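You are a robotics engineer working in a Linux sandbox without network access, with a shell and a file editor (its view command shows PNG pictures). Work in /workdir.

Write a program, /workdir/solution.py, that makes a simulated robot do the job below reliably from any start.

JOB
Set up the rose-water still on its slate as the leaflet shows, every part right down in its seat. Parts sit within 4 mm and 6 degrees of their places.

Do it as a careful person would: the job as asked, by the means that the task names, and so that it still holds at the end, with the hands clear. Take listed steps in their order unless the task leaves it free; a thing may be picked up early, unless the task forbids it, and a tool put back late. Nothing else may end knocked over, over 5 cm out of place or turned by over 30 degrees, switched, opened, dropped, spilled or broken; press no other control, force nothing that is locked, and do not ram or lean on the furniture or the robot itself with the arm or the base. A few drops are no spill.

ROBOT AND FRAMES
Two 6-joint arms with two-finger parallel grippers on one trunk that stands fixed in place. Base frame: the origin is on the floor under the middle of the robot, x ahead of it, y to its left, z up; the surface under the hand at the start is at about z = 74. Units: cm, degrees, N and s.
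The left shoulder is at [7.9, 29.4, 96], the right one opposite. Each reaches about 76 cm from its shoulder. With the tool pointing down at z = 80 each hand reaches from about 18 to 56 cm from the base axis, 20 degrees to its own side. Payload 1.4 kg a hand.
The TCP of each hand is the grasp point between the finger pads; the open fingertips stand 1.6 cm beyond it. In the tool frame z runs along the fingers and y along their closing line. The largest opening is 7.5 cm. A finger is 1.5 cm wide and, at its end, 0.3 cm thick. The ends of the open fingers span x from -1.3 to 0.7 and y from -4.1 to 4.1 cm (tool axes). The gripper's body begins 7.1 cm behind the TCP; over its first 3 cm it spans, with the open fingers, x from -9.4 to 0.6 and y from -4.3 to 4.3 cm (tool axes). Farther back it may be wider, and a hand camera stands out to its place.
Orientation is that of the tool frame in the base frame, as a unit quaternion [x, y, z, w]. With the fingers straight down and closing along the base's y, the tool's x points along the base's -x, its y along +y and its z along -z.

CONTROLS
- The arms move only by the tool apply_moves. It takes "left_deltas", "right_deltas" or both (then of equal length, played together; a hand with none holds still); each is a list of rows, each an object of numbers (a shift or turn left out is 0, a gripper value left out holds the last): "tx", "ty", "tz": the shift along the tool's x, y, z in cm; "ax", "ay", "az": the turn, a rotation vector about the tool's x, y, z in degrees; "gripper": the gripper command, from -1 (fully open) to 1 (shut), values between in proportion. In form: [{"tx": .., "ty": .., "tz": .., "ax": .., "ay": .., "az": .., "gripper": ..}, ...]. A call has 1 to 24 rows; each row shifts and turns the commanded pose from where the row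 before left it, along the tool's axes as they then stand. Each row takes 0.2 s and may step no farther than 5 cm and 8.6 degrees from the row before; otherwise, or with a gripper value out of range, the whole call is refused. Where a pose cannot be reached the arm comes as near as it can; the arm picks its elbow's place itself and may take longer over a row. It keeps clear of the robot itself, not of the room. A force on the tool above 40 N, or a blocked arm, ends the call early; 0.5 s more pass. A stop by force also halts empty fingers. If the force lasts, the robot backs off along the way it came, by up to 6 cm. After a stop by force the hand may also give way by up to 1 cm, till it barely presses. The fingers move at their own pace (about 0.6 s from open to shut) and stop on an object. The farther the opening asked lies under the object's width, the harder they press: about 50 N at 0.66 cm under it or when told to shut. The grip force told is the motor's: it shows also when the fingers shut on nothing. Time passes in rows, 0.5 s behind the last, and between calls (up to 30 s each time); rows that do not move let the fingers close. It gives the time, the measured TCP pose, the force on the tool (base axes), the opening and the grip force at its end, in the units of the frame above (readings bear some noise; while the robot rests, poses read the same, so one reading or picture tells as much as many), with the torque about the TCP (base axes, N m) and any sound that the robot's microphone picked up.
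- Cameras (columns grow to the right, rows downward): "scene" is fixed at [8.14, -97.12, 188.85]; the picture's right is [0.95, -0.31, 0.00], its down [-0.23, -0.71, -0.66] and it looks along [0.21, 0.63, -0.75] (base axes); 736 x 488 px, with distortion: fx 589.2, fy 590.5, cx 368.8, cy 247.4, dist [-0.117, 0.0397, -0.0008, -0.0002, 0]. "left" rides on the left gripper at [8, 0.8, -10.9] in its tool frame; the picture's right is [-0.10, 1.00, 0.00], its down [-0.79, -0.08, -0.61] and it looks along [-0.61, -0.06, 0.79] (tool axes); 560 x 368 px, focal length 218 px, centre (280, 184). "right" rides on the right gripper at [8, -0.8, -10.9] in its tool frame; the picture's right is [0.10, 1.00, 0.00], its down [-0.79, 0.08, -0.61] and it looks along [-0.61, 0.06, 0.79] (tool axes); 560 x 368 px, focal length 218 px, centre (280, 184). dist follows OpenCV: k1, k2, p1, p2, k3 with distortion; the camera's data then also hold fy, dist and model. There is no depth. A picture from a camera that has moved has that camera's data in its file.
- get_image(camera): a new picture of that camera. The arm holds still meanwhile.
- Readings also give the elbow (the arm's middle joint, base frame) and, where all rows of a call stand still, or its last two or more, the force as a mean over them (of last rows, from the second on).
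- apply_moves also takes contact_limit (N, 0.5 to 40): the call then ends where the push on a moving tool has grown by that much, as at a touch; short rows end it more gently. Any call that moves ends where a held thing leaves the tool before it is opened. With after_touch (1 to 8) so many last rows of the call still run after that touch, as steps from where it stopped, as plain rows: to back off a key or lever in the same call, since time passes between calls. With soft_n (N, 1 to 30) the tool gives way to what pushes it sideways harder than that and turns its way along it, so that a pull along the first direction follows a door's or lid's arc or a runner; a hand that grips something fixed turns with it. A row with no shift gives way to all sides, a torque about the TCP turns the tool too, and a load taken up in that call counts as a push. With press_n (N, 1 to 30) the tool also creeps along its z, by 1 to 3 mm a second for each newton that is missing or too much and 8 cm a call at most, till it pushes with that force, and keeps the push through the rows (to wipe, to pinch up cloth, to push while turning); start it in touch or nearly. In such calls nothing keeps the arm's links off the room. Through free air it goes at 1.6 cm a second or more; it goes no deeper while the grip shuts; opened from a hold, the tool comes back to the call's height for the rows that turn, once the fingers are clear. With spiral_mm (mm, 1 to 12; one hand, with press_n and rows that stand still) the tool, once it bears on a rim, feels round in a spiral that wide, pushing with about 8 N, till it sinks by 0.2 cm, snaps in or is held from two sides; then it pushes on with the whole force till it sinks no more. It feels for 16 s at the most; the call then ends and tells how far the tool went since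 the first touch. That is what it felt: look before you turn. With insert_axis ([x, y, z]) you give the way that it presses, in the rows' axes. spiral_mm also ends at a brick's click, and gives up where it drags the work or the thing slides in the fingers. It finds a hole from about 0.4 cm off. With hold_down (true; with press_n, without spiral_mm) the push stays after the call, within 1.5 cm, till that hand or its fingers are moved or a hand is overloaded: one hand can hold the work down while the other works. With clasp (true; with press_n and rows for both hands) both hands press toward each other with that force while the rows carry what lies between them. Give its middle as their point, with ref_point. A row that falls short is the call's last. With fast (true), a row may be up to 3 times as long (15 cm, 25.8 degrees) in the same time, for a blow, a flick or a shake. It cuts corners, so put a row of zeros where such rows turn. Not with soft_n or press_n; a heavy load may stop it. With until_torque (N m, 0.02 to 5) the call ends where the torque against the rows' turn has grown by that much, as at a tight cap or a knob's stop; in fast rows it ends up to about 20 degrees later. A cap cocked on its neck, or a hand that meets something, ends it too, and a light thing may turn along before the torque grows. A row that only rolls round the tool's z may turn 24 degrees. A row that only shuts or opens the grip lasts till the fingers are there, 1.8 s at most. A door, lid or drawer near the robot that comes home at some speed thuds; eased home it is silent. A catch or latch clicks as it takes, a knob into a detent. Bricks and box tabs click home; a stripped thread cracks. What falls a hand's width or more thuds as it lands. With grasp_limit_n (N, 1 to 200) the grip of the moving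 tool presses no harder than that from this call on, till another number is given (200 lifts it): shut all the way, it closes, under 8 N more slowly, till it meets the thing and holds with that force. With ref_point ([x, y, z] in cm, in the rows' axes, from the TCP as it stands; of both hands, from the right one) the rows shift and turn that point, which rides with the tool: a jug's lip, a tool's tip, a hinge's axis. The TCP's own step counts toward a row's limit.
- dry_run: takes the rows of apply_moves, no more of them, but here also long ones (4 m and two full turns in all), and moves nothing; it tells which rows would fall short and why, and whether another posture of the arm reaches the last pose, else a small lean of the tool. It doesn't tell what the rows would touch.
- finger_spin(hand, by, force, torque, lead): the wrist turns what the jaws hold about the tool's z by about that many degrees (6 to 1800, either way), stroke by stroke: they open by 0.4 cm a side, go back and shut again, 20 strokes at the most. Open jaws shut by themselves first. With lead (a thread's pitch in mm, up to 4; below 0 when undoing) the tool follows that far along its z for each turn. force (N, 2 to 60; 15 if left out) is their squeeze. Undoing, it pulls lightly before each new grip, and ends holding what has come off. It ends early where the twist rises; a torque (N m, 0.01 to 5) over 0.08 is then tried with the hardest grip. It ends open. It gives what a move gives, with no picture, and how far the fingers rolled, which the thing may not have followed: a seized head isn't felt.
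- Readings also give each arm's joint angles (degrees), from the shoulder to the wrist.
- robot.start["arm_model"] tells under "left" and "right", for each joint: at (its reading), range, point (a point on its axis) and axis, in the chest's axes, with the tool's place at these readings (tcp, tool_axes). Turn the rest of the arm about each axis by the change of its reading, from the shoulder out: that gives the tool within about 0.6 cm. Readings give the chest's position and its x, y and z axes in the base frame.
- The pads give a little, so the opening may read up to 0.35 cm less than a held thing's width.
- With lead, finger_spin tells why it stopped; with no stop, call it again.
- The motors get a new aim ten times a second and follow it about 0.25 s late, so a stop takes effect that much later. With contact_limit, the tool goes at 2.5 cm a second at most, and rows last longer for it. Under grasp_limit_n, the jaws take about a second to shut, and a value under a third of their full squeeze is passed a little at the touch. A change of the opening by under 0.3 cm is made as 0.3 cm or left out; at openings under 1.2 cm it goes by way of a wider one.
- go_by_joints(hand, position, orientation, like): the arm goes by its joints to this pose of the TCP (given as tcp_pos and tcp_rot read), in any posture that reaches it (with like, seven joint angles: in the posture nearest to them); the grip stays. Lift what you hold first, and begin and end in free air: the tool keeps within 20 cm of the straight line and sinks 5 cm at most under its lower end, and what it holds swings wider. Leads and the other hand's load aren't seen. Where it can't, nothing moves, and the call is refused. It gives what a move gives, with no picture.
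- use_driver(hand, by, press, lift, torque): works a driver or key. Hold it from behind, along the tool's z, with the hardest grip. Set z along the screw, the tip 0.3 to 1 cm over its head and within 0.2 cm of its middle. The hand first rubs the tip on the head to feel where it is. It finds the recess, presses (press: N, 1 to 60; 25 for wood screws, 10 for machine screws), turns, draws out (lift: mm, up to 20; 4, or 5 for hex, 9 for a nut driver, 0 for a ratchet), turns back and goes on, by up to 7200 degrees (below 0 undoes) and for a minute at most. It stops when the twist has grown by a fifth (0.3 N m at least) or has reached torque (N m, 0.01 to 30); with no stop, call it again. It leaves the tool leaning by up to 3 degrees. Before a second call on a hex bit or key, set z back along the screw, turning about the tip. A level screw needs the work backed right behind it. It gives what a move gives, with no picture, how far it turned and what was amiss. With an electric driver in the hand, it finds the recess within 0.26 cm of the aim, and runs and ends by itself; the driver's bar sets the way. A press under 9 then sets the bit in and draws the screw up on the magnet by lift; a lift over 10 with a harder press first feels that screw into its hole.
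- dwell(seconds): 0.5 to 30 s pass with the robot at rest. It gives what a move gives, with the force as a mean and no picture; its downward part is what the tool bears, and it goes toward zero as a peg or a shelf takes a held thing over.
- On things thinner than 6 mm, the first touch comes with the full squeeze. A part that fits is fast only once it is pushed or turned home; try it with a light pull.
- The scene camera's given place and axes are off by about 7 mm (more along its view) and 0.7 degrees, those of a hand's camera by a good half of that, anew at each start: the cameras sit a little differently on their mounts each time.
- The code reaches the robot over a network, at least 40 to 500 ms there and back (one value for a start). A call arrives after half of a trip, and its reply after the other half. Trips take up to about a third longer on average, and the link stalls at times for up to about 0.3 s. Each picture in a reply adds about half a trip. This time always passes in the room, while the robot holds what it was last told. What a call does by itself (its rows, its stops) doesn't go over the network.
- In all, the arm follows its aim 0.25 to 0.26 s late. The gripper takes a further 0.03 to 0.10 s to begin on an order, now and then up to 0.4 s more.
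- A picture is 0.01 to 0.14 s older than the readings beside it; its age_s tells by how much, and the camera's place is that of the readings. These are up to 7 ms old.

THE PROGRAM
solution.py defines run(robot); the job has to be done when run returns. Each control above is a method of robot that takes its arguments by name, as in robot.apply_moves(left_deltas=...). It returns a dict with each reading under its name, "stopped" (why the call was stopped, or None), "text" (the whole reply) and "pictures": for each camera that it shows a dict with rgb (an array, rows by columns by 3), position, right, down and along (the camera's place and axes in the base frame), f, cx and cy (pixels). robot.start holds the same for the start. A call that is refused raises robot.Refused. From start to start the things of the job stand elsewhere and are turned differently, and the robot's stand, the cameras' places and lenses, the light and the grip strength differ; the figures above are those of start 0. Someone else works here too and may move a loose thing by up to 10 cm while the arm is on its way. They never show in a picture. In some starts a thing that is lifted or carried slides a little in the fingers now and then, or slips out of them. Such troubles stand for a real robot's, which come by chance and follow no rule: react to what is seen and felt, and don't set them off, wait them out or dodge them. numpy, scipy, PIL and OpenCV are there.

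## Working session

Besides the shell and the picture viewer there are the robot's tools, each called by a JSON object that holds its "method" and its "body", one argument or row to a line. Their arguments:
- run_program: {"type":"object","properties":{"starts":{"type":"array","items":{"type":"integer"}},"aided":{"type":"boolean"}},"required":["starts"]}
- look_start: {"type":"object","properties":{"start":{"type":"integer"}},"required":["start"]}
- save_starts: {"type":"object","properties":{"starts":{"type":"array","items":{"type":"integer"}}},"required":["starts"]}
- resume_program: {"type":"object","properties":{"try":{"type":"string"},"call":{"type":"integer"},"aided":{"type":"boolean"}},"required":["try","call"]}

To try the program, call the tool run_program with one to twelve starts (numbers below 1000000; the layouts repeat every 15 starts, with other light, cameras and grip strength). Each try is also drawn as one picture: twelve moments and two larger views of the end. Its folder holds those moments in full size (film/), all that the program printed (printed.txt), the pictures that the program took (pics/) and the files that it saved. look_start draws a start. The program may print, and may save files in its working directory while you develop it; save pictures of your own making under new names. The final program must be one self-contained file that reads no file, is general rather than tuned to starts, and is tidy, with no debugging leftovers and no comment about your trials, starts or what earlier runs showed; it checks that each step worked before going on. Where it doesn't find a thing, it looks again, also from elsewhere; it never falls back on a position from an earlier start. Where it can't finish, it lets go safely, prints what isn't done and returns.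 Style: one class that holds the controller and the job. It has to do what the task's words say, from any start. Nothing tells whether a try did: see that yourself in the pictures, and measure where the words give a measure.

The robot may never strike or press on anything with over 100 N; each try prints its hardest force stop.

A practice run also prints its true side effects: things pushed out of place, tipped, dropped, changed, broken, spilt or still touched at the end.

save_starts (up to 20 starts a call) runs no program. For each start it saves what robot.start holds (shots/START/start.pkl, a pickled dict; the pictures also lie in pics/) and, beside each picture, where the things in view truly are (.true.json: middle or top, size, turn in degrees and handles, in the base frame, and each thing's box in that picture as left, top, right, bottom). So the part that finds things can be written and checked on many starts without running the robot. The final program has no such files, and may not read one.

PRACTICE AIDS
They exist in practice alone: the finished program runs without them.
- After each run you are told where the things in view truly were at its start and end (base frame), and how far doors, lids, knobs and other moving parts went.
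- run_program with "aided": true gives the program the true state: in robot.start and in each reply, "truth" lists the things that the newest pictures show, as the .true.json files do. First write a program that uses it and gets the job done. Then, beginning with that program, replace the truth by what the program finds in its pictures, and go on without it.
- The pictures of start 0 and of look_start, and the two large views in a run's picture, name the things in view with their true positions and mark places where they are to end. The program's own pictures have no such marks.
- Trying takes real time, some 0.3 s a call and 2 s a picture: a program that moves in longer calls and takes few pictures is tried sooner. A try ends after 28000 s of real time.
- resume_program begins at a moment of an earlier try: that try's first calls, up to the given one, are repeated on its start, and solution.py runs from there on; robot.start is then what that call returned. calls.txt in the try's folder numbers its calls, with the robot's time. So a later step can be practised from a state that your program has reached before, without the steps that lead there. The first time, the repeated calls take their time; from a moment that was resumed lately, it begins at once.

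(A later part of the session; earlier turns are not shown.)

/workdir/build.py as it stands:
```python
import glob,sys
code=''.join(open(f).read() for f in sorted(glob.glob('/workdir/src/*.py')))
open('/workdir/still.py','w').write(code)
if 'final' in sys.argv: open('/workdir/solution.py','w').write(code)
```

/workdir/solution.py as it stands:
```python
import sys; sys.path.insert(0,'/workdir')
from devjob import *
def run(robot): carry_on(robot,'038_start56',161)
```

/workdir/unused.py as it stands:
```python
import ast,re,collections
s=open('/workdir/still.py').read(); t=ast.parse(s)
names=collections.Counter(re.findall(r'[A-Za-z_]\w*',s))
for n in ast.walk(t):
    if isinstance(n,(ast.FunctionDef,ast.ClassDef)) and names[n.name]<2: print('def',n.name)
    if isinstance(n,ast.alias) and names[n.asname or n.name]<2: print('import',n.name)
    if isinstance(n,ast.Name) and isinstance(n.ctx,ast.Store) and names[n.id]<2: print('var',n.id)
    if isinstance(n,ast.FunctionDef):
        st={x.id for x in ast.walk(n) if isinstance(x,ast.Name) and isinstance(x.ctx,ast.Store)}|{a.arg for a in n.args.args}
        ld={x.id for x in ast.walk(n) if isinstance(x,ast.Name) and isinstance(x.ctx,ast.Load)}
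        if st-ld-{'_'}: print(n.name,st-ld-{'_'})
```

```bash
cd /workdir && cat src/k_job.py src/z_run.py
```

```text
    # ------------------------------------------------------------------------------------------------ handling

    def take(self, thing, plan):
        """Brings the open hand up to a part under its own camera and closes it."""
        arm = plan.arm
        self.open_to(arm, opening(plan.gap))
        self.travel(arm, self.joints_for(arm, pose(APPROACH * plan.way) @ self.place(thing) @ plan.grip))
        self.slacken(thing, 1)
        start, axis = self.hand(arm), self.place(thing)[:3, 2]
        try:
            for far in (2, 0, 0, 0):
                self.confirm(thing, arm)
                for stray in self.strays():
                    raise Setback(f'the {stray.name} isn\'t where it was')
                if angle(axis, self.place(thing)[:3, 2]) > 14:
                    raise Setback(f'the {thing.name} lies otherwise than it seemed')
                goal = self.place(thing) @ plan.grip
                if norm((self.hand(arm) - goal)[:3, 3]) < 0.25:
                    break
                self.glide(arm, pose(far * plan.way) @ goal, 0.6)
            self.send(arm, [{'gripper': 1.0}], grasp_limit_n=SQUEEZE.get(thing.name, 45) * (0.4 if plan.rough else 1))
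            if abs(arm.width + 0.1 - plan.gap) > 0.5 + 0.9 * plan.rough:
                thing.misses = 2
                raise Setback(f'the fingers missed the {thing.name}')
        except Setback:
            self.withdraw(arm, plan.gap, start)
            raise
        arm.gap = min(plan.gap, arm.width + 0.4)

    def pick(self, thing, plan):
        self.park(self.other(plan.arm))
        self.take(thing, plan)
        self.hand_over(thing, plan.arm)
        self.glide(plan.arm, pose(plan.rise * Z) @ self.hand(plan.arm), 0.8)
        self.check_hold(thing)

    def pass_on(self, thing, plan):
        """Has the other hand take a held part over in the air and seat it."""
        giver = thing.holder
        if giver is not plan.arm:
            self.travel(giver, self.joints_for(giver, plan.target @ inv(thing.T)))
            self.check_hold(thing)
            self.take(thing, plan)
            self.hand_over(thing, plan.arm)
            self.withdraw(giver, giver.gap, self.hand(giver) @ pose(-APPROACH * Z))
            self.check_hold(thing)
            self.park(giver)
        self.insert(thing)

    def withdraw(self, arm, gap, T):
        """Takes the strain off the joints, opens the fingers and draws the hand back to the pose T."""
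        self.drive(arm, [arm.q - np.clip(arm.q - arm.aim, arm.lag @ [1, -0.5], arm.lag @ [1, 0.5])])
        self.open_to(arm, opening(gap))
        self.glide(arm, T, 0.7)

    def release(self, thing, way):
        arm = thing.holder
        self.hand_over(thing, None)
        self.withdraw(arm, arm.gap, pose(APPROACH * way) @ self.hand(arm))

    def check_hold(self, thing):
        """Measures anew how a thing sits in the fingers."""
        if thing.holder.width < thing.holder.gap - 0.8:
            raise Setback(f'the {thing.name} has slipped out')
        self.slacken(thing, 1)
        self.confirm(thing, thing.holder)

    def watch(self, helper, target, hands):
        """Puts the free hand's camera where it sees a place from across the view of the hand that works there."""
        arm = self.other(helper)
        others = np.vstack([self.other_balls(helper), *self.balls(arm, self.postures(arm, hands), 7, arm.held)[:, ::2]])
        across = target - (hands[0] @ arm.mount)[:3, 3]
        self.open_to(helper, 0.4)
        for q in self.viewpoints(helper, target, [32, 22, 45, 58], [21, 26, 32, 40, 50], others, across)[:6]:
            path = self.route(helper, q)
            if path is not None:
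                return self.follow(helper, path)

    def offset(self, thing):
        return (self.place(thing) - self.seat_pose(thing.name))[:3, 3]

    def insert(self, thing):
        """Takes a held part over its seat, feels it into each mouth, lets it down and lets go."""
        arm, step = thing.holder, STEPS[thing.name]
        helper, way = self.other(arm), self.delivery(thing, self.seat_pose(thing.name), step.clear)
        if not way:
            raise Setback(f'the {thing.name} can\'t be seated as it is held')

        def hand(height):
            return pose(height * Z) @ self.seat_pose(thing.name) @ way.spin @ inv(thing.T)

        def behold():
            self.slacken(thing, 0.25)
            for name in step.bearers:
                self.loosen(self.things[name], sigmas([0.03, 0.03, 0.003], 0.1) * (name != SLATE))
            self.confirm(thing, arm, helper)
            for base in self.shaken(thing):
                self.glide(arm, hand(step.clear), 0.5)
                raise Setback(f'the {base.name} seems to have left its seat')
            return self.offset(thing)

        self.travel(arm, self.joints_for(arm, hand(step.clear)))
        self.check_hold(thing)
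        top = step.mouths[0]
        self.watch(helper, self.seat_pose(thing.name)[:3, 3] + top * Z, [hand(0), hand(top + 1.7)])
        self.confirm(thing, helper)
        if self.racking:
            self.confirm(self.things[STEPPED], arm, helper)
        for mouth in step.mouths:
            depth = 0
            for _ in range(4):
                self.glide(arm, hand(mouth + 1.7), 0.5)
                self.glide(arm, hand(mouth + 0.8), 0.3)
                behold()
                self.glide(arm, hand(mouth + 0.3), 0.2)
                low = hand(mouth - (0.45 if depth > 0.1 else 0.25))
                self.glide(arm, low, 0.15, PUSH)
                for radius in RUBS:
                    if self.offset(thing)[2] > mouth - 0.35:
                        circle = pose(radius * ring(10)[np.arange(11) % 10]) @ low
                        self.follow(arm, self.postures(arm, circle), [PUSH] * len(circle))
                depth = mouth - behold()[2]
                if depth > 0.3:
                    break
            else:
                self.glide(arm, hand(step.clear), 0.5)
                raise Setback(f'the {thing.name} won\'t go into its seat')
        centring = (self.seat_pose(thing.name, ideal=True) - self.seat_pose(thing.name))[:3, 3] * [1, 1, 0]
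        self.glide(arm, pose(centring.clip(-0.2, 0.2)) @ hand(-0.05), 0.2, PUSH)
        self.release(thing, way.exit)
        self.put(thing, self.seat_pose(thing.name) @ way.spin, sigmas([0.15, 0.15, 0.3], [1.7, 1.7, 2.5]))
        self.confirm(thing, arm, helper)
        if not self.sits(thing):
            raise Setback(f'the {thing.name} doesn\'t sit right')

    def set_down(self, thing, T, steady):
        """Lays a held part on the table at the pose T; unless it is steady there, it has to be found anew."""
        arm, way = thing.holder, self.delivery(thing, T, LIFT)
        if not way:
            raise Setback(f'the {thing.name} can\'t be laid down as it is held')
        self.park(self.other(arm))
        self.travel(arm, self.joints_for(arm, pose(LIFT * Z) @ T @ way.spin @ inv(thing.T)))
        if thing.misses < 2:
            self.check_hold(thing)
        for height, speed, push in ((1, 0.6, None), (-0.1, 0.25, PUSH)):
            self.glide(arm, pose(height * Z) @ T @ way.spin @ inv(thing.T), speed, push)
        self.release(thing, way.exit)
        thing.laid += 1
        self.put(thing, pose((T - thing.T)[2, 3] * Z) @ thing.T, self.standing(T, 0.4))
        if steady:
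            self.confirm(thing, arm)
        else:
            thing.misses = 2

    def put_aside(self, thing):
        """Lays a held part down as its grip allows, best where the next grip can seat it; at worst it lets go low."""
        spots = sorted(self.spots(thing, True, self.world()), key=lambda spot: spot.cost + 3 * (not spot.steady))
        for height, choosy in ((0, True), (0, False), (0.8, False), (2, False)):
            for spot in spots:
                T = pose(height * Z) @ spot.T
                if self.delivery(thing, T, LIFT):
                    onward = choosy and spot.steady and self.seating(thing, T, LIFT)
                    if not choosy or onward and onward.cost < 9:
                        return self.set_down(thing, T, spot.steady and not height)
        turns = Rotation.from_quat(self.rng.normal(size=(1500 * bool(spots), 4))).as_matrix()
        leans = [touching(thing.body, R) for R in turns]
        for k, lean in enumerate(sorted(leans, key=lambda T: middle(thing, T)[2])):
            place = middle(thing, spots[k % len(spots)].T) - middle(thing, lean)
            T = pose([*place[:2], TABLE + 0.3]) @ lean
            if self.delivery(thing, T, LIFT):
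                return self.set_down(thing, T, False)
        raise Setback(f'there is nowhere to lay the {thing.name} down')

    def shove(self, rest, plan):
        """Pushes a rest along the table with a fingertip; the soft arm trails, so the push is measured and added to."""
        arm, start = plan.arm, inv(rest.T) @ plan.T
        self.park(self.other(arm))
        self.open_to(arm, 7.5)
        self.travel(arm, self.joints_for(arm, pose(APPROACH * Z) @ plan.T))
        for height in (2.5, 0):
            self.confirm(rest, arm)
            self.glide(arm, pose(height * Z) @ rest.T @ start, 0.6)
        self.shoved, goal, end = True, self.hand(arm), rest.T[:3, 3] + SHOVE * plan.way
        for _ in range(4):
            short, before = (end - rest.T[:3, 3]) @ plan.way, self.hand(arm)
            if short > 0.3:
                goal = pose(short * plan.way) @ goal
                self.glide(arm, goal, 0.3, PUSH)
                went = (self.hand(arm) - before)[:3, 3] @ plan.way
                self.put(rest, pose(0.8 * went * plan.way) @ rest.T, self.standing(rest.T, 0.6))
                self.confirm(rest, arm)
        for shift in (-plan.way, APPROACH * Z):
            self.glide(arm, pose(shift) @ self.hand(arm), 0.6)

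    def rake(self, thing, plan):
        """Hooks a part with the held pipe and draws it nearer; it then has to be found anew."""
        arm, pipe = plan.arm, self.things[PIPE]
        hook = pose(-middle(thing, thing.T)) @ plan.hook

        def hand(shift):
            return pose(middle(thing, thing.T) + shift) @ hook @ inv(pipe.T)

        self.travel(arm, self.joints_for(arm, hand(2 * LIFT * Z)))
        self.check_hold(pipe)
        for height in (LIFT, 0):
            self.confirm(thing, arm)
            self.glide(arm, hand(height * Z), 0.5)
        goals = [hand(shift - plan.draw * plan.out) for shift in (0, plan.out, plan.out + 2 * LIFT * Z)]
        thing.T, thing.misses = pose(-0.7 * plan.draw * plan.out) @ thing.T, 2
        for goal in goals:
            self.glide(arm, goal, 0.4, PUSH / 10)
        self.check_hold(pipe)

    def fetch(self, thing, plan):
        """Takes the pipe and rakes with it until a part that was out of reach can be gripped in an ordinary way."""
        self.seated = [name for name in self.seated if name != PIPE]
        self.pick(self.things[PIPE], plan)
        for _ in range(5):
            if plan:
                self.rake(thing, plan)
                self.find_lost(thing)
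                plan = thing.T is not None and not self.plan(thing, False) and self.raking(thing)

    def put_back(self, pipe):
        """Returns the pipe after its use as a hook: to its seat if that is ready, else to its rest."""
        self.racking = HELMET not in self.seated
        try:
            self.insert(pipe)
        finally:
            self.racking = False

    def recover(self, thing):
        """After a setback, finds out whether the hand still holds a part; if it can't tell how, it lays it down."""
        arm = thing.holder
        self.read(self.robot.dwell(seconds=0.5))
        try:
            self.check_hold(thing)
        except Setback:
            thing.misses = 2
            if arm.width > 0.35:
                return self.put_aside(thing)
            self.hand_over(thing, None)
            self.lose(thing)

    # ------------------------------------------------------------------------------------------------ the steps

    def sits(self, thing):
        """Whether a part is right down in its seat all round, and turned as it should be."""
        step, off = STEPS[thing.name], inv(self.seat_pose(thing.name)) @ thing.T
        risen = (carry(off, thing.body.cloud) - thing.body.cloud)[:, 2].max()
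        askew = abs(np.angle((off[0, 0] + 1j * off[1, 0]) ** step.turns, deg=True)) / max(step.turns, 1)
        aside = norm(carry(off, [step.mouths[0] * Z])[0, :2])
        return -0.6 < risen < 0.42 and aside < 0.6 and max(askew, angle(off[:3, 2], Z)) < 4.5

    def stand(self, thing):
        """Takes a seated part to stand upright on its base, which the pictures tell less exactly."""
        seat, misses = self.seat_pose(thing.name), thing.misses
        x, y = (inv(seat) @ thing.T)[:2, 0]
        self.put(thing, seat @ spin(np.degrees(np.arctan2(y, x))), sigmas([0.15, 0.15, 0.1], [0.4, 0.4, 1.5]))
        thing.misses = misses

    def bearers(self, thing):
        return [self.things[name] for name in STEPS[thing.name].bearers if name in self.seated]

    def shaken(self, thing):
        """The seated parts that are to bear this one, if pictures keep failing to show them in their seats."""
        return [base for base in self.bearers(thing) if base.misses > 4]

    def plan(self, thing, early):
        """A part's next move: to its seat if one grip will do, else to a spot for a new grip.

        Before its turn a part is moved only if the still, as it grows, would put it out of reach.
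        """
        world, best = self.world_before(thing.name), self.seating(thing, thing.T, self.rise(thing))
        if best and best.cost < 6:
            return None if early else best
        best = cheapest(best, self.staging(thing, world, world))
        if early:
            return None if best and best.cost < 6 else self.staging(thing, self.world(), world)
        relay = (thing.name == PIPE or not best) and self.relay(thing, world)
        if not (relay or best and best.total < 16):
            best = cheapest(best, self.staging(thing, world, world, leaning=True))
        return relay or best

    def last_resort(self, thing):
        """A makeshift grip on a part; if the drilled rest hems the part in, that is first shoved off, but only once."""
        pinch, rest = self.pinch(thing, self.world()), self.things[DRILLED]
        if rest.T is not None and not self.shoved and self.clearance(thing, thing.T, {DRILLED: rest.T}, 0) < 4:
            plan = self.clearing(thing, rest, pinch.cost - 4 if pinch else np.inf)
            if plan:
                self.shove(rest, plan)
                self.slacken(thing, 2)
                self.confirm(thing, plan.arm)
                return self.plan(thing, False) or self.pinch(thing, self.world())
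        return pinch

    def move(self, thing, early=False):
        """Seats a part, or only brings it within reach for later; tries again after setbacks.

        If a part that is to bear it has left its seat, that part counts as not seated again and this one waits.
        """
        snags = blanks = 0
        pipe = self.things[PIPE]
        for _ in range(15):
            try:
                for held in filter(None, [arm.held for arm in self.arms]):
                    self.recover(held)
                if pipe.holder and thing is not pipe:
                    (self.put_aside if snags > 1 or self.things[STEPPED].T is None else self.put_back)(pipe)
                if not early and STEPS[thing.name].base not in self.seated + [SLATE]:
                    return
                if not thing.holder:
                    self.find_lost(None if early else thing)
                    if thing.T is None:
                        break
                    if not early and not self.shaken(thing) and self.sits(thing):
                        self.stand(thing)
                        return self.seated.append(thing.name)
                    if self.shaken(thing) and norm(self.offset(thing)) > 4:
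                        return self.seated.remove(self.shaken(thing)[0].name)
                    plan, snags = self.plan(thing, early), 0
                    raking = not plan and not (early and self.graspable(thing)) and self.raking(thing)
                    if raking:
                        self.fetch(thing, raking)
                        continue
                    plan = plan or not early and self.last_resort(thing)
                    if not plan:
                        blanks += 1
                        if early or blanks > 2:
                            break
                        thing.misses = 2
                        raise Setback(f'no grip suits the {thing.name} as it seems to lie')
                    self.pick(thing, plan)
                (self.put_aside if snags > 1 or self.shaken(thing) else plan.finish)(thing)
                if early:
                    return
            except Setback as setback:
                print(f'Setback: {setback}.')
                snags += 1
                for base in self.bearers(thing):
                    self.stand(base)
        if not early or thing.holder or pipe.holder:
            raise Setback(f'the {thing.name} could not be {"found" if thing.T is None else "seated"}')

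    def stand_back(self):
        """Lays down what is still held and takes both hands away."""
        for arm in self.arms:
            try:
                if arm.held:
                    self.put_aside(arm.held)
                self.park(arm)
            except Setback as setback:
                print(f'Setback: {setback}.')

    def undone(self):
        return [name for name in STEPS if name not in self.seated]

    def work(self):
        try:
            self.survey()
            for name in STEPS:
                self.move(self.things[name], early=True)
            for _ in range(len(STEPS) + 6):
                for name in self.undone()[:1]:
                    self.move(self.things[name])
        except Exception as trouble:
            print(f'Giving up: {trouble}.')
        self.stand_back()
        print('Not seated: ' + ', '.join(self.undone()) + '.' if self.undone() else 'The still is set up.')


def run(robot):
    StillBuilder(robot).work()
```

```bash
cd /workdir && wc runs/047_start56/log.txt && grep -n "" runs/047_start56/log.txt | cut -c1-200 | sed -n 1,150p
```

```text
  304  3242 17631 runs/047_start56/log.txt
1:MOVE petal column
2:SEARCH ['colu'] colu[54.8 17.5 93.8] t0 0.06/-0.03 colu[77.6 40.3 77. ] t2 0.06/-0.03
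3: look 162 l  
4: look 163 l  
5: look 164 l  
6: look 165 l  
7: look 166 l  
8: look 167 l  
9: look 168 l  
10: look 169 r  
11: look 170 r  
12: look 171 r  
13: look 172 r  
14: look 173 r  
15: look 174 r  
16: look 175 r  
17:SEARCH ['colu'] colu[86.9 46.7 76.9] t91 0.55/0.49 colu[83.7 45.2 77.7] t60 0.34/0.24 colu[54.7 17.6 93.8] t2 0.31/0.22 colu[52.5  4.5 98.1] t15 0.29/0.25
18:SEARCH ['colu'] colu[86.9 46.7 76.9] t91 0.55/0.49 colu[83.7 45.2 77.7] t60 0.34/0.24 colu[54.8 17.6 93.8] t3 0.30/0.21 colu[53.3  5.7 95.1] t14 0.19/0.15
19:FOUND petal column [86.9  46.67 76.91] 91 0.49 true [86.5, 46.2, 77.0] 91
20:PICK vapour pipe left cost 3.4 pitch 68 insert t=969
21: look 176 l 0.67/47  true c[34.9, 5.1, 79.7] foot 74.6 tilt 0
22:  glide err [0.06 0.06 0.1 ] 0.4 
23: look 177 l 0.66/49  true c[34.9, 5.1, 79.7] foot 74.6 tilt 0
24:  glide err [-0.05 -0.01  0.01] 0.3 
25: look 178 l 0.64/54  true c[34.9, 5.1, 79.7] foot 74.6 tilt 0
26:  glide err [0.3  0.16 0.07] 1.0 
27: look 179 l 0.59/81  true c[35.3, 5.2, 83.6] foot 78.3 tilt 2
28: width 1.22 gap 1.3
29:RAKE petal column [86.9  46.67 76.91] draw 24 total -9.2
30: look 180 l 0.62/75  true c[84.3, 45.7, 88.0] foot 82.7 tilt 1
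31: look 181** l 0.48/47  true c[86.5, 46.2, 77.0] foot 73.7 tilt 91
32:  glide err [-0.2   0.01 -0.45] 1.3 
33: look 182** l 0.39/157  true c[86.5, 46.2, 77.0] foot 73.7 tilt 91
34:  glide err [ 0.2  -0.08  0.09] 0.5 
35:  glide err [0.26 0.14 0.29] 0.6 
36:  glide err [0.5  0.07 0.37] 0.9 
37:  glide err [0.46 0.1  0.68] 0.8 
38: look 183 l 0.63/77  true c[62.3, 41.8, 89.3] foot 84.2 tilt 0 colu:0.08/61
39:LOSE petal column [72.74 45.36 76.94] [77.2, 41.6, 77.0]
40: look 184 l  
41:SEARCH ['colu'] colu[54.7 17.3 93.1] t14 0.36/0.27 colu[77.2 41.9 77. ] t90 0.30/0.27 colu[76.5 43.8 77.7] t60 0.18/0.14 colu[71.8 40.4 77.7] t60 0.16/0.13
42: look 185 l  
43: look 186 l  
44: look 187 r  
45:SEARCH ['colu'] colu[77.2 41.8 76.9] t91 0.56/0.48 colu[54.9 17.5 93.6] t2 0.36/0.27 colu[73.1 40.5 77.8] t60 0.25/0.21 colu[57.4 17.6 95.1] t20 0.24/0.18
46: look 188 l  
47: look 189 l  
48:SEARCH ['colu'] colu[77.2 41.8 76.9] t91 0.56/0.47 colu[54.9 17.5 93.6] t1 0.35/0.26 colu[73.  40.7 77.7] t60 0.25/0.20 colu[52.4 17.2 95.8] t27 0.21/0.18
49:FOUND petal column [77.21 41.83 76.89] 91 0.47 true [77.2, 41.6, 77.0] 91
50:RECOVER width 1.22
51: look 190 l 0.59/80  true c[30.7, 40.4, 91.8] foot 81.6 tilt 54
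52:INSERT vapour pipe
53: look 191 l 0.62/71 off [-0.94  0.88  2.45] tilt 4.2 true c[33.9, 5.6, 82.0] foot 76.2 tilt 5
54: look 192 r 0.68/109 off [-0.88  0.98  2.23] tilt 4.9 true c[33.9, 5.6, 82.0] foot 76.1 tilt 5
55: look 194 lr 0.72/44 0.59/155 off [-1.    0.97  2.33] tilt 4.8 true c[35.1, 5.1, 77.4] foot 74.0 tilt 0
56:  glide err [ 0.15  0.24 -0.04] 0.9 off [0.2  0.37 2.75] tilt 0.8
57:  glide err [-0.2  -0.07  0.08] 0.4 off [-0.24 -0.13  2.13] tilt 0.5
58: look 196 lr 0.61/68 0.66/109 off [-0.4  -0.1   2.18] tilt 0.3 true c[34.3, 5.0, 81.8] foot 76.7 tilt 0
59:  glide err [ 0.13 -0.03  0.12] 0.3 off [ 0.14 -0.08  1.66] tilt 0.6
60:  glide err [ 0.07 -0.07  0.08] 0.9 off [ 0.17 -0.12  1.07] tilt 1.2
61:  rub off [ 0.47 -0.07  1.15] tilt 0.8
62:  rub off [ 0.98 -0.08  1.29] tilt 1.4
63: look 198 lr 0.59/59 0.64/101 off [ 0.66 -0.15  1.33] tilt 1.4 true c[35.3, 4.9, 81.0] foot 75.9 tilt 1
64:  glide err [-0.05 -0.1   0.06] 0.4 off [-0.09 -0.14  2.99] tilt 0.5
65:  glide err [ 0.07 -0.02  0.13] 0.4 off [ 0.11 -0.07  2.18] tilt 0.8
66: look 200 lr 0.61/68 0.67/107 off [-0.   -0.02  2.23] tilt 0.8 true c[34.7, 5.1, 81.9] foot 76.8 tilt 0
67:  glide err [ 0.14 -0.02  0.17] 0.4 off [ 0.17 -0.04  1.69] tilt 0.7
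68:  glide err [-0.05 -0.07  0.07] 0.3 off [-0.07 -0.11  1.06] tilt 0.6
69:  rub off [ 0.37 -0.04  1.13] tilt 0.7
70:  rub off [0.5  0.07 1.14] tilt 0.6
71: look 202 lr 0.59/59 0.65/103 off [0.34 0.06 1.2 ] tilt 0.6 true c[35.0, 5.2, 80.9] foot 75.8 tilt 0
72:  glide err [ 0.01 -0.06  0.2 ] 0.7 off [ 0.06 -0.09  3.13] tilt 1.0
73:  glide err [-0.12 -0.08  0.07] 0.6 off [-0.22 -0.14  2.13] tilt 0.6
74: look 204 lr 0.61/69 0.65/108 off [-0.22  0.03  2.17] tilt 0.4 true c[34.5, 5.2, 81.9] foot 76.8 tilt 0
75:  glide err [ 0.15 -0.04  0.11] 0.3 off [ 0.16 -0.09  1.65] tilt 0.6
76:  glide err [-0.01 -0.07  0.04] 0.2 off [-0.03 -0.1   1.01] tilt 0.5
77:  rub off [ 0.39 -0.07  1.06] tilt 0.7
78:  rub off [0.52 0.08 1.16] tilt 0.7
79: look 206 lr 0.58/61 0.64/103 off [0.28 0.01 1.21] tilt 0.7 true c[34.9, 5.1, 80.9] foot 75.8 tilt 0
80:  glide err [ 0.06 -0.02  0.1 ] 0.4 off [-0.   -0.06  3.04] tilt 0.6
81:  glide err [-0.07 -0.15  0.  ] 0.7 off [-0.19 -0.2   2.05] tilt 0.7
82: look 208 lr 0.60/69 0.67/108 off [-0.23 -0.05  2.12] tilt 0.5 true c[34.6, 5.1, 81.8] foot 76.7 tilt 1
83:  glide err [ 0.11 -0.    0.17] 0.3 off [ 0.11 -0.06  1.72] tilt 0.7
84:  glide err [-0.12 -0.03  0.08] 0.6 off [-0.07 -0.09  1.08] tilt 1.1
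85:  rub off [ 0.32 -0.05  1.12] tilt 0.7
86:  rub off [ 0.61 -0.01  1.18] tilt 0.7
87: look 210 lr 0.59/62 0.65/104 off [ 0.32 -0.04  1.22] tilt 0.6 true c[35.0, 5.0, 80.9] foot 75.8 tilt 0
88:  glide err [ 0.31 -0.02  0.29] 0.5 off [ 0.39 -0.07  3.84] tilt 0.9
89:SETBACK the vapour pipe won't go into its seat.
90:RECOVER width 1.2
91: look 211 l 0.60/90  true c[34.9, 5.1, 83.5] foot 78.4 tilt 0
92:INSERT vapour pipe
93: look 212 l 0.59/89 off [ 0.03 -0.03  3.76] tilt 0.9 true c[34.8, 5.1, 83.4] foot 78.4 tilt 0 bott:0.19/49
94: look 213 r 0.67/100 off [ 0.16 -0.01  3.67] tilt 1.0 true c[34.8, 5.1, 83.4] foot 78.3 tilt 0
95: look 215 lr 0.71/40 0.63/150 off [0.06 0.03 3.71] tilt 0.9 true c[35.1, 5.0, 77.4] foot 74.0 tilt 0
96:  glide err [-0.19 -0.    0.13] 0.3 off [-0.23 -0.03  3.05] tilt 0.6
97:  glide err [-0.19 -0.01 -0.16] 0.2 off [-0.24 -0.    1.84] tilt 0.4
98: look 217 lr 0.58/69 0.65/105 off [-0.36  0.    1.91] tilt 0.5 true c[34.4, 5.1, 81.6] foot 76.5 tilt 1
99:  glide err [0.22 0.04 0.01] 0.1 off [0.21 0.04 1.51] tilt 0.5
100:  glide err [-0.17 -0.02  0.18] 0.5 off [-0.14 -0.08  1.18] tilt 1.0
101:  rub off [ 0.14 -0.14  1.17] tilt 1.1
102:  rub off [ 0.26 -0.04  1.18] tilt 1.0
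103: look 219 lr 0.57/64 0.64/101 off [-0.08 -0.11  1.21] tilt 0.8 true c[34.6, 4.9, 80.9] foot 75.8 tilt 0
104:  glide err [-0.18 -0.    0.13] 0.4 off [-0.2  -0.05  3.07] tilt 0.8
105:  glide err [-0.29 -0.07 -0.11] 0.8 off [-0.43 -0.09  1.91] tilt 0.7
106: look 221 lr 0.59/71 0.68/105 off [-0.54  0.05  1.97] tilt 0.5 true c[34.3, 5.1, 81.6] foot 76.5 tilt 1
107:  glide err [0.02 0.07 0.01] 0.3 off [0.   0.06 1.52] tilt 0.5
108:  glide err [-0.03 -0.07  0.11] 0.7 off [ 0.02 -0.1   1.09] tilt 1.1
109:  rub off [ 0.31 -0.02  1.12] tilt 1.1
110:  rub off [ 0.26 -0.01  1.11] tilt 0.6
111: look 223 lr 0.58/60 0.65/101 off [ 0.03 -0.08  1.15] tilt 0.6 true c[34.7, 5.0, 80.9] foot 75.8 tilt 0
112:  glide err [0.31 0.12 0.2 ] 0.6 off [0.43 0.11 3.11] tilt 0.9
113:  glide err [-0.39 -0.01 -0.21] 0.4 off [-0.46  0.03  1.76] tilt 0.3
114: look 225 lr 0.60/68 0.67/104 off [-0.55  0.19  1.83] tilt 0.1 true c[34.3, 5.3, 81.5] foot 76.4 tilt 1 ring:0.18/27 bott:0.19/45
115:  glide err [ 0.11 -0.04  0.17] 0.5 off [ 0.15 -0.06  1.68] tilt 1.0
116:  glide err [ 0.08 -0.08  0.06] 0.3 off [ 0.06 -0.11  1.04] tilt 0.8
117:  rub off [ 0.38 -0.01  1.14] tilt 0.9
118:  rub off [ 0.37 -0.05  1.12] tilt 0.8
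119: look 227 lr 0.58/61 0.65/101 off [ 0.16 -0.1   1.16] tilt 0.7 true c[34.8, 4.9, 80.9] foot 75.8 tilt 0
120:  glide err [ 0.15 -0.02  0.03] 0.2 off [ 0.12 -0.03  2.94] tilt 0.6
121:  glide err [ 0.11 -0.08  0.2 ] 0.1 off [ 0.12 -0.1   2.21] tilt 0.7
122: look 229 lr 0.60/76 0.67/103 off [0.   0.   2.27] tilt 0.5 true c[34.7, 5.0, 82.0] foot 76.9 tilt 0
123:  glide err [-0.13  0.01 -0.04] 0.3 off [-0.18 -0.01  1.48] tilt 0.6
124:  glide err [-0.   -0.04  0.03] 0.3 off [ 0.03 -0.06  1.  ] tilt 0.9
125:  rub off [ 0.21 -0.    1.06] tilt 0.8
126:  rub off [ 0.27 -0.1   1.08] tilt 0.8
127: look 231 lr 0.58/61 0.65/101 off [ 0.03 -0.12  1.14] tilt 0.6 true c[34.7, 4.9, 80.9] foot 75.8 tilt 0
128:  glide err [ 0.18 -0.04  0.14] 0.5 off [ 0.24 -0.07  3.67] tilt 1.1
129:SETBACK the vapour pipe won't go into its seat.
130:RECOVER width 1.2
131: look 232 l 0.60/91  true c[34.7, 5.0, 83.4] foot 78.3 tilt 0
132:ASIDE vapour pipe 0
133:SET_DOWN vapour pipe [54.6  60.73 79.49] [ 0.28 -0.94 -0.21] False
134: look 233 l 0.59/109  true c[55.1, 55.4, 81.7] foot 75.2 tilt 101
135:SETBACK the left hand can't reach there.
136:RECOVER width 1.16
137: look 234 l 0.59/109  true c[55.1, 55.4, 81.7] foot 75.2 tilt 101
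138:ASIDE vapour pipe 0
139:SET_DOWN vapour pipe [51.98 33.38 77.73] [ 0.4   0.91 -0.07] False
140: look 235 l 0.59/117  true c[54.1, 38.0, 81.6] foot 78.3 tilt 93
141:  glide err [-0.07 -0.04 -0.03] 0.6 
142:  glide err [ 0.04  0.18 -0.08] 0.6 
143:  glide err [ 0.04 -0.08  0.05] 0.6 
144:LOSE vapour pipe [52.05 33.58 77.73] [54.1, 38.0, 81.6]
145: look 236 l  
146: look 237 l  
147: look 238 l  
148:SEARCH ['pipe'] pipe[53.9 38.4 74.8] t94 0.80/0.63 pipe[56.4 41.3 74.7] t94 0.48/0.38 pipe[56.9 44.2 74.8] t94 0.29/0.21 pipe[34.9  5.  79.7] t1 0.24/0.12
149:FOUND vapour pipe [53.91 38.43 74.76] 94 0.63 true [53.9, 38.3, 74.9] 95
150:PICK petal column left cost 6.6 pitch 60 set_down t=1434
```

```bash
cd /workdir && awk 'length>120{print FILENAME": "FNR": "length}' src/*.py; python3 build.py; python3 unused.py; cat devjob.py | head -120
```

```text
src/i_plan.py: 103: 121
src/i_plan.py: 332: 121
def __init__
lying {'self'}
fold {'self'}
pace {'self'}
"dev: verbose job wrapper"
from devrun import *
def kind(p): return getattr(p.finish,'func',p.finish).__name__
class D(Dev):
    cur=None; verbose=1
    def say(s,*a):
        print(*a,file=s.log,flush=True)
    def __init__(s,robot):
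        s.log=open('log.txt','w'); super().__init__(robot)
    def off(s):
        th=s.cur
        if th is None or th.T is None: return ''
        T=s.place(th); G=s.seat_pose(th.name); d=T[:3,3]-G[:3,3]
        return 'off %s tilt %.1f'%(d,angle(T[:3,2],Z)) if norm(d)<14 else ''
    def glide(s,arm,T,*a,**k):
        super().glide(arm,T,*a,**k); H=s.hand(arm)
        s.say('  glide err',H[:3,3]-T[:3,3],'%.1f'%np.degrees(norm(untwist(inv(T)@H)[3:])),s.off())
    def search(s,th,views,fallen=False):
        O=super().search(th,views,fallen)
        if fallen: s.say('SEARCH',[short(t.name) for t in th],*['%s%s t%d %.2f/%.2f'%(short(o.thing.name),o.place.round(1),angle(o.T[:3,2],Z),o.rank,o.rating) for o in O[:4]])
        return O
    def accept(s,o,least):
        was=o.thing.T; super().accept(o,least)
        if was is None and o.thing.T is not None and s.inland is not None and least!=.4: t=s.truth.get(o.thing.name,{}); s.say('FOUND',o.thing.name,o.place,'%d'%angle(o.T[:3,2],Z),'%.2f'%o.rating,'true',t.get('centre'),t.get('tilt'))
    def recover(s,th):
        s.say('RECOVER width',th.holder.width); super().recover(th)
    def put_aside(s,th):
        s.say('ASIDE',th.name,th.misses); super().put_aside(th)
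    def move(s,th,early=False):
        try: super().move(th,early)
        except Exception:
            import traceback; s.say('GIVEUP',traceback.format_exc()); raise
    def lose(s,th):
        s.say('LOSE',th.name,th.T[:3,3],s.truth.get(th.name,{}).get('centre')); super().lose(th)
    def survey(s):
        t=time.time(); super().survey(); save(s,'survey'); s.say('SURVEY %.0f'%(time.time()-t))
    def set_down(s,th,T,steady):
        s.say('SET_DOWN',th.name,T[:3,3],T[:3,2],steady); super().set_down(th,T,steady)
    def tell(s,n,arms,sups,t=None):
        e=''
        if t and t.name in s.truth and t.T is not None: e='true c%s foot %.1f tilt %s'%(s.truth[t.name]['centre'],s.truth[t.name]['foot_top_z'][0],s.truth[t.name]['tilt'])
        bad=[short(k)+':%.2f/%d'%(x.share,x.length) for sp in sups for k,x in sp.items() if k in s.things and x.share<.33 and x.length>20]
        s.say(' look',n,''.join(a.name[0] for a in arms),*['%.2f/%d'%(sp[t.name].share,sp[t.name].length) for sp in sups if t and t.name in sp],s.off(),e,*bad)
    def look(s,arm):
        v=super().look(arm); s.tell(v.n,[arm],[v.support]); return v
    def absorb(s,v,*a):
        s.lastsup=getattr(s,'lastsup',[])[-5:]+[super().absorb(v,*a).support]; return v
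    def confirm(s,t,*arms):
        s.lastsup=[]
        try: b=super().confirm(t,*arms)
        except Setback: s.tell(s.nshot,arms,s.lastsup,t); raise
        s.tell('%d%s'%(s.nshot,'*'*(len(s.lastsup)//len(arms)-1)),arms,b.supports,t); return b
    def follow(s,arm,path,push=None):
        super().follow(arm,path,push)
        if push and len(push)==11 and push[0]: s.say('  rub',s.off())
    def pick(s,th,p):
        s.cur=None; s.say('PICK',th.name,p.arm.name,'cost %.1f pitch %d %s t=%d'%(p.cost,angle((th.T@p.grip)[:3,2],-Z),kind(p),s.t)); super().pick(th,p); s.say(' width',p.arm.width,'gap',p.gap)
    def shove(s,r,p):
        s.say('SHOVE',r.name,p.cost,p.way,p.T[:3,3],'true',s.truth.get(r.name,{}).get('centre')); super().shove(r,p); s.say(' shoved to',r.T[:3,3],'true',s.truth.get(r.name))
    def rake(s,th,p):
        s.say('RAKE',th.name,middle(th,th.T),'draw',p.draw,'total %.1f'%p.total); super().rake(th,p)
    def withdraw(s,arm,gap,T):
        if abs(arm.width-gap)>.5: s.say('  WITHDRAW width',arm.width,'gap',gap)
        super().withdraw(arm,gap,T)
    def pass_on(s,th,plan):
        p=plan; s.say('PASS',th.name,p.arm.name,middle(th,p.target),'gap',p.gap); super().pass_on(th,p)
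    def insert(s,th):
        s.cur=th; s.say('INSERT',th.name); super().insert(th); s.say('DONE',th.name,s.off())
def call_of(run,n):
    return [int(l.split()[0]) for l in open(f'/workdir/runs/{run}/calls.txt') if 'get_image' in l][n-1]
def resumed(robot,run,n,cls=D):
    "a builder as it stood right after look n of that run"
    J=offline(int(run.split('start')[1])%15,cls); J.log=open('log.txt','w'); os.makedirs('snap',exist_ok=True)
    v=J.load('/workdir/runs/'+run,n); J.absorb(v); J.robot=robot; J.nshot=n; return J
SEATS={BURNER:(7.5,1.8),BOTTLE:(-8.5,1.8),WICK:(7.5,4),CONE:(-8.5,6.6),STOVE:(7.5,1.8),TRIPOD:(-8.5,1.8),BOILER:(7.5,8.8),POT:(-8.5,13),SIEVE:(7.5,15.8),COIL:(-8.5,11.8),COLUMN:(7.5,16.8),HELMET:(7.5,21.8),PIPE:(-.5,22.4),DIAL:(7.5,31.0)}
def report(J):
    tr=J.robot.get_image(camera='scene').get('truth')
    if tr is None: return
    for o in tr: J.truth[o['name']]=o
    if SLATE not in J.truth: return
    S=J.truth[SLATE]; bad=[]; R=turn(Z,S['yaw']+90)
    for n,(y,z) in SEATS.items():
        o=J.truth.get(n)
        if not o: bad.append(short(n)+' unseen'); continue
        d=np.r_[o['centre'][:2],o['foot_top_z'][0]]-np.r_[S['centre'][:2],74]-R@[0,y,z]
        if norm(d[:2])>.33 or abs(d[2])>.21 or o['tilt']>3: bad.append('%s %s tilt %s'%(short(n),d.round(1),o['tilt']))
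    for n,p,a in ((BOILER,180,0),(PIPE,360,0)):
        if n in J.truth and abs((J.truth[n]['yaw']-S['yaw']-a+p/2)%p-p/2)>4: bad.append('%s yaw %s'%(short(n),J.truth[n]['yaw']))
    print('CHECK',bad or 'all good','looks',J.nshot)
def hook(J):
    import still
    def p(*a):
        print(*a); J.say(a[0].replace('Setback:','SETBACK'))
    still.print=p; return J
def main(robot):
    J=hook(D(robot))
    try: J.work()
    finally: report(J)
class Dropper(D):
    "practice: lets go of some parts on the way"
    def arm_drops(s,share,only=None):
        r=np.random.default_rng(int(os.getcwd().split('start')[-1])); s.drops={}
        for n in STEPS:
            k,f=r.choice([1,2,2,2,3,4]),r.uniform(.25,1)
            if r.random()<share and (not only or short(n) in only): s.drops[n]=[k,f]
        return s
    def follow(s,arm,path,push=None):
        d=arm.held and s.drops.get(arm.held.name)
        if d:
            d[0]-=1
            if d[0]==0:
                super().follow(arm,path[:max(1,int(len(path)*d[1]))]); s.say('DROP',arm.held.name,s.place(arm.held)[:3,3])
                s.send(arm,[{'gripper':float(1-opening(arm.gap,1.5)/3.75)}]); s.robot.dwell(seconds=1); s.send(arm,[{'gripper':1.0}]); raise Setback('practice drop')
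        super().follow(arm,path,push)
def drops(robot,share,only=None):
    J=hook(Dropper(robot).arm_drops(share,only))
    try: J.work()
    finally: report(J)
def carry_on(robot,run,n):
    J=hook(resumed(robot,run,n))
```

```bash
cd /workdir && grep -n "" runs/047_start56/log.txt | cut -c1-200 | sed -n 150,215p; cat src/b_models.py; grep -n "def seat_pose" -A22 src/*.py
```

```text
150:PICK petal column left cost 6.6 pitch 60 set_down t=1434
151: look 239 l 0.56/79  true c[77.2, 41.6, 77.0] foot 73.3 tilt 91
152:  glide err [ 0.09 -0.19  0.18] 0.8 
153: look 240 l 0.55/123  true c[77.2, 41.6, 77.0] foot 73.3 tilt 91
154:  glide err [ 0.02 -0.05  0.16] 0.4 
155: look 241 l 0.57/127  true c[77.2, 41.6, 77.0] foot 73.3 tilt 91
156:  glide err [0.04 0.03 0.17] 0.2 
157: look 242 l 0.57/128  true c[77.2, 41.6, 77.0] foot 73.3 tilt 91
158:  glide err [ 0.02 -0.02  0.03] 0.1 
159:  glide err [-0.31 -0.15 -1.26] 1.1 
160: look 243 l 0.59/121  true c[76.9, 41.5, 79.5] foot 75.9 tilt 91
161: width 5.76 gap 5.8
162:SET_DOWN petal column [34.14 23.78 77.07] [ 0.64  0.77 -0.02] True
163: look 244 l 0.56/122  true c[36.2, 26.1, 81.5] foot 77.7 tilt 91
164:  glide err [-0.07  0.04 -0.14] 0.2 
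165:  glide err [-0.1  -0.07 -0.02] 0.1 
166:  glide err [ 0.07 -0.04  0.01] 0.3 
167: look 245* l 0.54/109  true c[35.0, 26.2, 77.0] foot 73.8 tilt 91
168:PICK petal column left cost 1.7 pitch 26 insert t=1501
169: look 246** l 0.55/113  true c[35.0, 26.2, 77.0] foot 73.8 tilt 91 step:0.16/51
170:  WITHDRAW width 7.46 gap 5.94
171:  glide err [ 0.01 -0.14  0.02] 0.2 
172:SETBACK the stepped rest isn't where it was.
173:LOSE stepped rest [34.93  5.13 74.07] [35.0, 5.0, 77.4]
174: look 247 l  
175: look 248 l  
176: look 249 l  
177: look 250 l  
178:SEARCH ['step'] step[35.1  5.1 77.4] t0 0.78/0.63
179:FOUND stepped rest [35.09  5.08 77.42] 0 0.63 true [35.0, 5.0, 77.4] 0
180:PICK petal column left cost 1.7 pitch 30 insert t=1560
181: look 251 l 0.56/111  true c[35.0, 26.2, 77.0] foot 73.8 tilt 91
182:  glide err [0.18 0.06 0.08] 0.7 
183: look 252 l 0.59/126  true c[35.0, 26.2, 77.0] foot 73.8 tilt 91
184:  glide err [-0.03 -0.07 -0.02] 0.3 
185: look 253 l 0.62/141  true c[35.0, 26.2, 77.0] foot 73.8 tilt 91
186:  glide err [-0.06  0.04 -0.23] 0.6 
187: look 254 l 0.60/142  true c[34.9, 26.3, 80.7] foot 77.4 tilt 91
188: width 5.86 gap 5.94
189:INSERT petal column
190: look 255** l 0.53/146 off [-0.9  -0.03  3.79] tilt 0.9 true c[53.8, 17.5, 97.4] foot 94.4 tilt 1
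191: look 256 r 0.57/32 off [-0.82 -0.01  3.79] tilt 1.1 true c[53.8, 17.4, 97.5] foot 94.5 tilt 1
192:  glide err [ 0.03 -0.18  0.01] 0.2 off [ 0.02 -0.17  2.51] tilt 0.2
193:  glide err [ 0.3  -0.12  0.45] 0.6 off [ 0.35 -0.15  2.05] tilt 0.6
194: look 258** lr 0.54/146 0.60/32 off [ 0.17 -0.33  2.18] tilt 0.8 true c[54.9, 17.1, 95.8] foot 92.8 tilt 1
195:  glide err [ 0.15 -0.17  0.1 ] 0.5 off [ 0.19 -0.2   1.2 ] tilt 0.5
196:  glide err [ 0.11  0.06 -0.07] 0.4 off [0.14 0.05 0.48] tilt 0.3
197:  rub off [ 0.12 -0.05  0.28] tilt 0.3
198: look 260 lr 0.56/127 0.57/26 off [-0.04 -0.1   0.35] tilt 0.2 true c[54.8, 17.4, 94.0] foot 91.0 tilt 1
199:  glide err [ 0.13 -0.2   0.01] 0.5 off [ 0.09 -0.23 -0.04] tilt 0.6
200:  glide err [ 0.29 -0.2   0.47] 1.3 off [ 0.09 -0.23 -0.04] tilt 0.6
201: look 262 lr 0.61/117 0.61/34 off [-0.04 -0.02  0.01] tilt 1.5 true c[54.7, 17.4, 93.7] foot 90.8 tilt 0
202:DONE petal column off [-0.04 -0.02  0.01] tilt 1.5
203:MOVE copper helmet
204:PICK copper helmet left cost 0.8 pitch 39 insert t=1632
205: look 263 l 0.59/61  true c[33.3, 39.7, 77.4] foot 74.0 tilt 0
206:  glide err [-0.17  0.01 -0.21] 0.6 
207: look 264 l 0.60/129  true c[33.3, 39.7, 77.4] foot 74.0 tilt 0
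208:  glide err [-0.    0.05 -0.09] 0.6 
209: look 265 l 0.62/135  true c[33.3, 39.7, 77.4] foot 74.0 tilt 0
210:  glide err [-0.13  0.16 -0.15] 0.5 
211: look 266 l 0.61/136  true c[33.3, 39.7, 77.4] foot 74.0 tilt 0
212:  glide err [ 0.08  0.13 -0.01] 0.5 
213:  glide err [-0.02  0.03  0.11] 0.3 
214: look 267 l 0.62/130  true c[33.2, 39.7, 81.5] foot 78.1 tilt 0
215: width 1.76 gap 1.9
# ------------------------------------------------------------------------------------------------ the things

TABLE = 74.0
SLATE, SOCKETS, STEPPED, DRILLED, LEAFLET = 'slate base', (90, 210, 330), 'stepped rest', 'drilled rest', 'leaflet'
BURNER, BOTTLE, WICK, CONE = 'spirit burner', 'receiving bottle', 'wick holder', 'steel drip cone'
STOVE, TRIPOD, BOILER, POT = 'black stove ring', 'black tripod', 'copper boiler', 'cooler pot'
SIEVE, COIL, COLUMN, HELMET = 'petal sieve', 'cooling coil', 'petal column', 'copper helmet'
PIPE, DIAL = 'vapour pipe', 'dial thermometer'


def make_leaflet():
    """The leaning card and the space behind it; only its face is matched with pictures."""
    wedge = solid(block('white', [(x, y, z) for x in (-21.05, 21.05) for y, z in ((0, 0), (13.9, 26.3), (19, 0))]))
    wedge.creases = wedge.creases[wedge.creases[:, 1] < 0.1 + wedge.creases[:, 2] * 13.9 / 26.3]
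    wedge.skin = wedge.skin[wedge.skin[:, 4] < -0.5]
    return wedge


def make_bodies():
    """The solid of each thing, standing upright on its origin."""
    turns = np.linspace(0, 4, 57)
    helix = np.c_[3.35 * np.cos(2 * np.pi * turns), 3.35 * np.sin(2 * np.pi * turns), 3.7 + 1.025 * turns]
    feet = [turn(Z, a) @ X * 4.7 for a in SOCKETS]
    return {
        SLATE: solid(
            box('slate', (-14.95, 14.95), (-7.45, 7.45), (0.4, 1.8)),
            *[lathe('brass', [r, 1.8, r + 0.3, 1.8, r + 0.3, 2.27, r, 2.27], x * X)
              for r, x in ((5.55, -7.5), (2.8, -7.5), (2.0, 8.5))],
            *[lathe('brass', [.42, 1.8, .8, 1.8, .8, 2.6, .66, 2.6, .42, 2.33], f + 8.5 * X) for f in feet]),
        LEAFLET: make_leaflet(),
        STOVE: solid(lathe('black', [5.15, 0, 5.38, 0, 5.38, 7.75, 5.5, 7.75, 5.5, 8, 5.15, 8])),
        TRIPOD: solid(
            lathe('black', [3.4, 10.8, 5.2, 10.8, 5.2, 11.3, 4.6, 11.3, 4.6, 11.8, 4.3, 11.8, 4.3, 11.3, 3.4, 11.3]),
            *[lathe('black', [0, 0, .32, 0, .32, 10.8, 0, 10.8], f) for f in feet]),
        BOILER: solid(
            lathe('copper', [0, 0, 4.95, 0, 4.95, .8, 5.8, .85, 5.95, 1.3, 6.05, 2.8, 5.85, 4.5, 5.5, 5.55, 5.1, 6,
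                             4.4, 6.45, 2.95, 7.1, 2.95, 8.8, 2.7, 8.8, 2.7, 7, 2.25, 7, 2.25, 6.7, 0, 6.7]),
            *[tube('brass', .22, [s * 5.6, -1.4, 4.75, s * 8.05, -1.4, 5.8, s * 8.05, 1.4, 5.8, s * 5.6, 1.4, 4.75])
              for s in (1, -1)]),
        POT: solid(lathe('copper', [.52, 0, 4.12, 0, 4.12, 7.4, 4.2, 7.4, 4.2, 7.6, 3.95, 7.6, 3.95, .3, 1.12, .3,
                                    1.12, 1.4, .72, 1.4, .52, 1.1])),
        DRILLED: solid(box('wood', (-12.25, 12.25), (-3.5, 3.5), (0, 3.4))),
        STEPPED: solid(box('wood', (-10.2, 10.2), (-2.4, 2.4), (0, 1.8)),
                       box('wood', (-10.2, -5.8), (-2.4, 2.4), (0, 6.8))),
        PIPE: solid(
            lathe('copper', [0, 5, .5, 5, .5, 6.2, .65, 6.2, .65, 10.1, .38, 10.1, .3, 9.9, .3, 8, 0, 8], -8 * X),
            lathe('brass', [0, 6.2, .95, 6.2, .95, 6.55, 0, 6.55], -8 * X),
            tube('copper', .57, [-7.4, 0, 7.66, -4, 0, 8, 6.6, 0, 5.4, 7.6, 0, 4.7, 8, 0, 3.55, 8, 0, 1.75]),
            lathe('brass', [0, 1.2, .95, 1.2, .95, 1.55, 0, 1.55], 8 * X),
            lathe('copper', [0, 0, .5, 0, .5, 1.2, 0, 1.2], 8 * X)),
        HELMET: solid(lathe('copper', [0, 0, 2.6, 0, 2.6, .8, 3.05, .8, 3.05, 1, 2.85, 1, 3.4, 1.8, 3.6, 2.3, 3.6, 2.75,
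                                       3.4, 3.3, 2.85, 4.1, 2, 4.7, .95, 5.2, .95, 6.8, .77, 6.8, .62, 6.6, .62, 5.2,
                                       0, 5.2])),
        COLUMN: solid(lathe('copper', [2.35, 0, 2.6, 0, 2.6, .8, 3.05, .8, 3.05, 1, 2.87, 1, 2.87, 5.6, 2.97, 5.6,
                                       2.97, 5.8, 2.68, 5.8, 2.68, 1, 2.35, 1])),
        COIL: solid(
            lathe('copper', [0, 0, .43, 0, .43, 2.6, 0, 2.6]),
            lathe('brass', [0, 2.6, 1, 2.6, 1, 3.2, 0, 3.2]),
            tube('copper', .35, np.vstack([[0.6, 0, 3.05], helix, [0.6, 0, 8.95]])),
            lathe('brass', [0, 8.9, .65, 8.9, .95, 9.4, .95, 11.8, .78, 11.8, .63, 11.6, .63, 10, 0, 10])),
        BURNER: solid(lathe('brass', [0, 0, 2.7, 0, 2.7, 2.1, 2.55, 2.3, 1.2, 2.6, 1.2, 3.2, .9, 3.2, .78, 3.05,
                                      .78, 2, 0, 2])),
        SIEVE: solid(lathe('copper', [0, 0, 2.6, 0, 2.6, .25, 0, .25]),
                     lathe('brass', [0, .25, .35, .25, .35, 1.55, .6, 1.55, .6, 2.7, .52, 2.8, 0, 2.8])),
        BOTTLE: solid(lathe('glass', [0, 0, 1.88, 0, 1.88, 4.25, .92, 5.4, .92, 6.6, .65, 6.6, .65, 4.5, 0, 4.5])),
        DIAL: solid(lathe('steel', [0, 0, .2, .2, .2, 1.5, .5, 1.5, .5, 2.1, 1.75, 2.1, 1.75, 3.05, 0, 3.05]),
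                    lathe('white', [0, 3, 1.62, 3, 1.62, 3.1, 0, 3.1])),
        CONE: solid(lathe('steel', [0, 0, .45, 0, .45, 1.8, 1, 1.8, 1, 2, 2, 3, 2, 3.8, 1.88, 3.8, 1.88, 3.1,
                                    .27, 1.9, 0, 1.9])),
        WICK: solid(lathe('brass', [0, 0, .65, 0, .65, 1, 1.1, 1, 1.1, 1.85, .4, 1.85, .4, 2.3, 0, 2.3]),
                    lathe('white', [0, 2.3, .33, 2.3, .33, 2.9, 0, 2.9])),
    }


def make_finger(side):
    """One finger in the tool's frame, with its pad at y = 0."""
    cuts = [[(x, side * y, z) for x in across for y in through] for z, across, through in (
        (1.58, (0, .6), (-.08, .21)), (1, (-.67, .68), (-.06, .28)), (-1.3, (-2.92, .68), (.05, .71)),
        (-6.1, (-7.1, .72), (.34, 2.65)))]
    finger = solid(*[block('black', a + b) for a, b in zip(cuts, cuts[1:])])
    finger.creases = finger.creases[(abs(finger.creases[:, 5]) > 0.1) | (finger.creases[:, 2] > 1.5)]
    return finger


src/i_plan.py:141:    def seat_pose(self, name, ideal=False):
src/i_plan.py-142-        """Where a part is to end: in line with the slate, on its base as that stands, will stand or ideally would."""
src/i_plan.py-143-        def under(base):
src/i_plan.py-144-            known = base == SLATE or base in self.seated and not ideal
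src/i_plan.py-145-            return self.things[base].T if known else self.seat_pose(base, ideal)
src/i_plan.py-146-
src/i_plan.py-147-        R = self.things[SLATE].T[:3, :3]
src/i_plan.py-148-        if name == PIPE and self.racking:
src/i_plan.py-149-            return self.things[STEPPED].T @ RACKED
src/i_plan.py-150-        if name == PIPE:
src/i_plan.py-151-            a, b = carry(under(HELMET), [6.8 * Z])[0], carry(under(COIL), [11.8 * Z])[0]
src/i_plan.py-152-            x = unit(b - a + 5 * R[:, 2])
src/i_plan.py-153-            y = unit(np.cross(R[:, 2], x))
src/i_plan.py-154-            return pose((a + b) / 2 - 3.7 * R[:, 2], np.c_[x, y, np.cross(x, y)])
src/i_plan.py-155-        base, seat, mouth = under(STEPS[name].base), STEPS[name].seat, STEPS[name].mouths[-1]
src/i_plan.py-156-        return pose(carry(base, [seat[:3, 3] + mouth * Z])[0] - mouth * R[:, 2], R)
src/i_plan.py-157-
src/i_plan.py-158-    def world_before(self, name):
src/i_plan.py-159-        """The poses of the free things as they will be when it is a part's turn."""
src/i_plan.py-160-        earlier = list(STEPS)[:list(STEPS).index(name)]
src/i_plan.py-161-        return {**self.world(), **{part: self.seat_pose(part) for part in earlier if part not in self.seated}}
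src/i_plan.py-162-
src/i_plan.py-163-    def spots(self, thing, leaning, *worlds):
```

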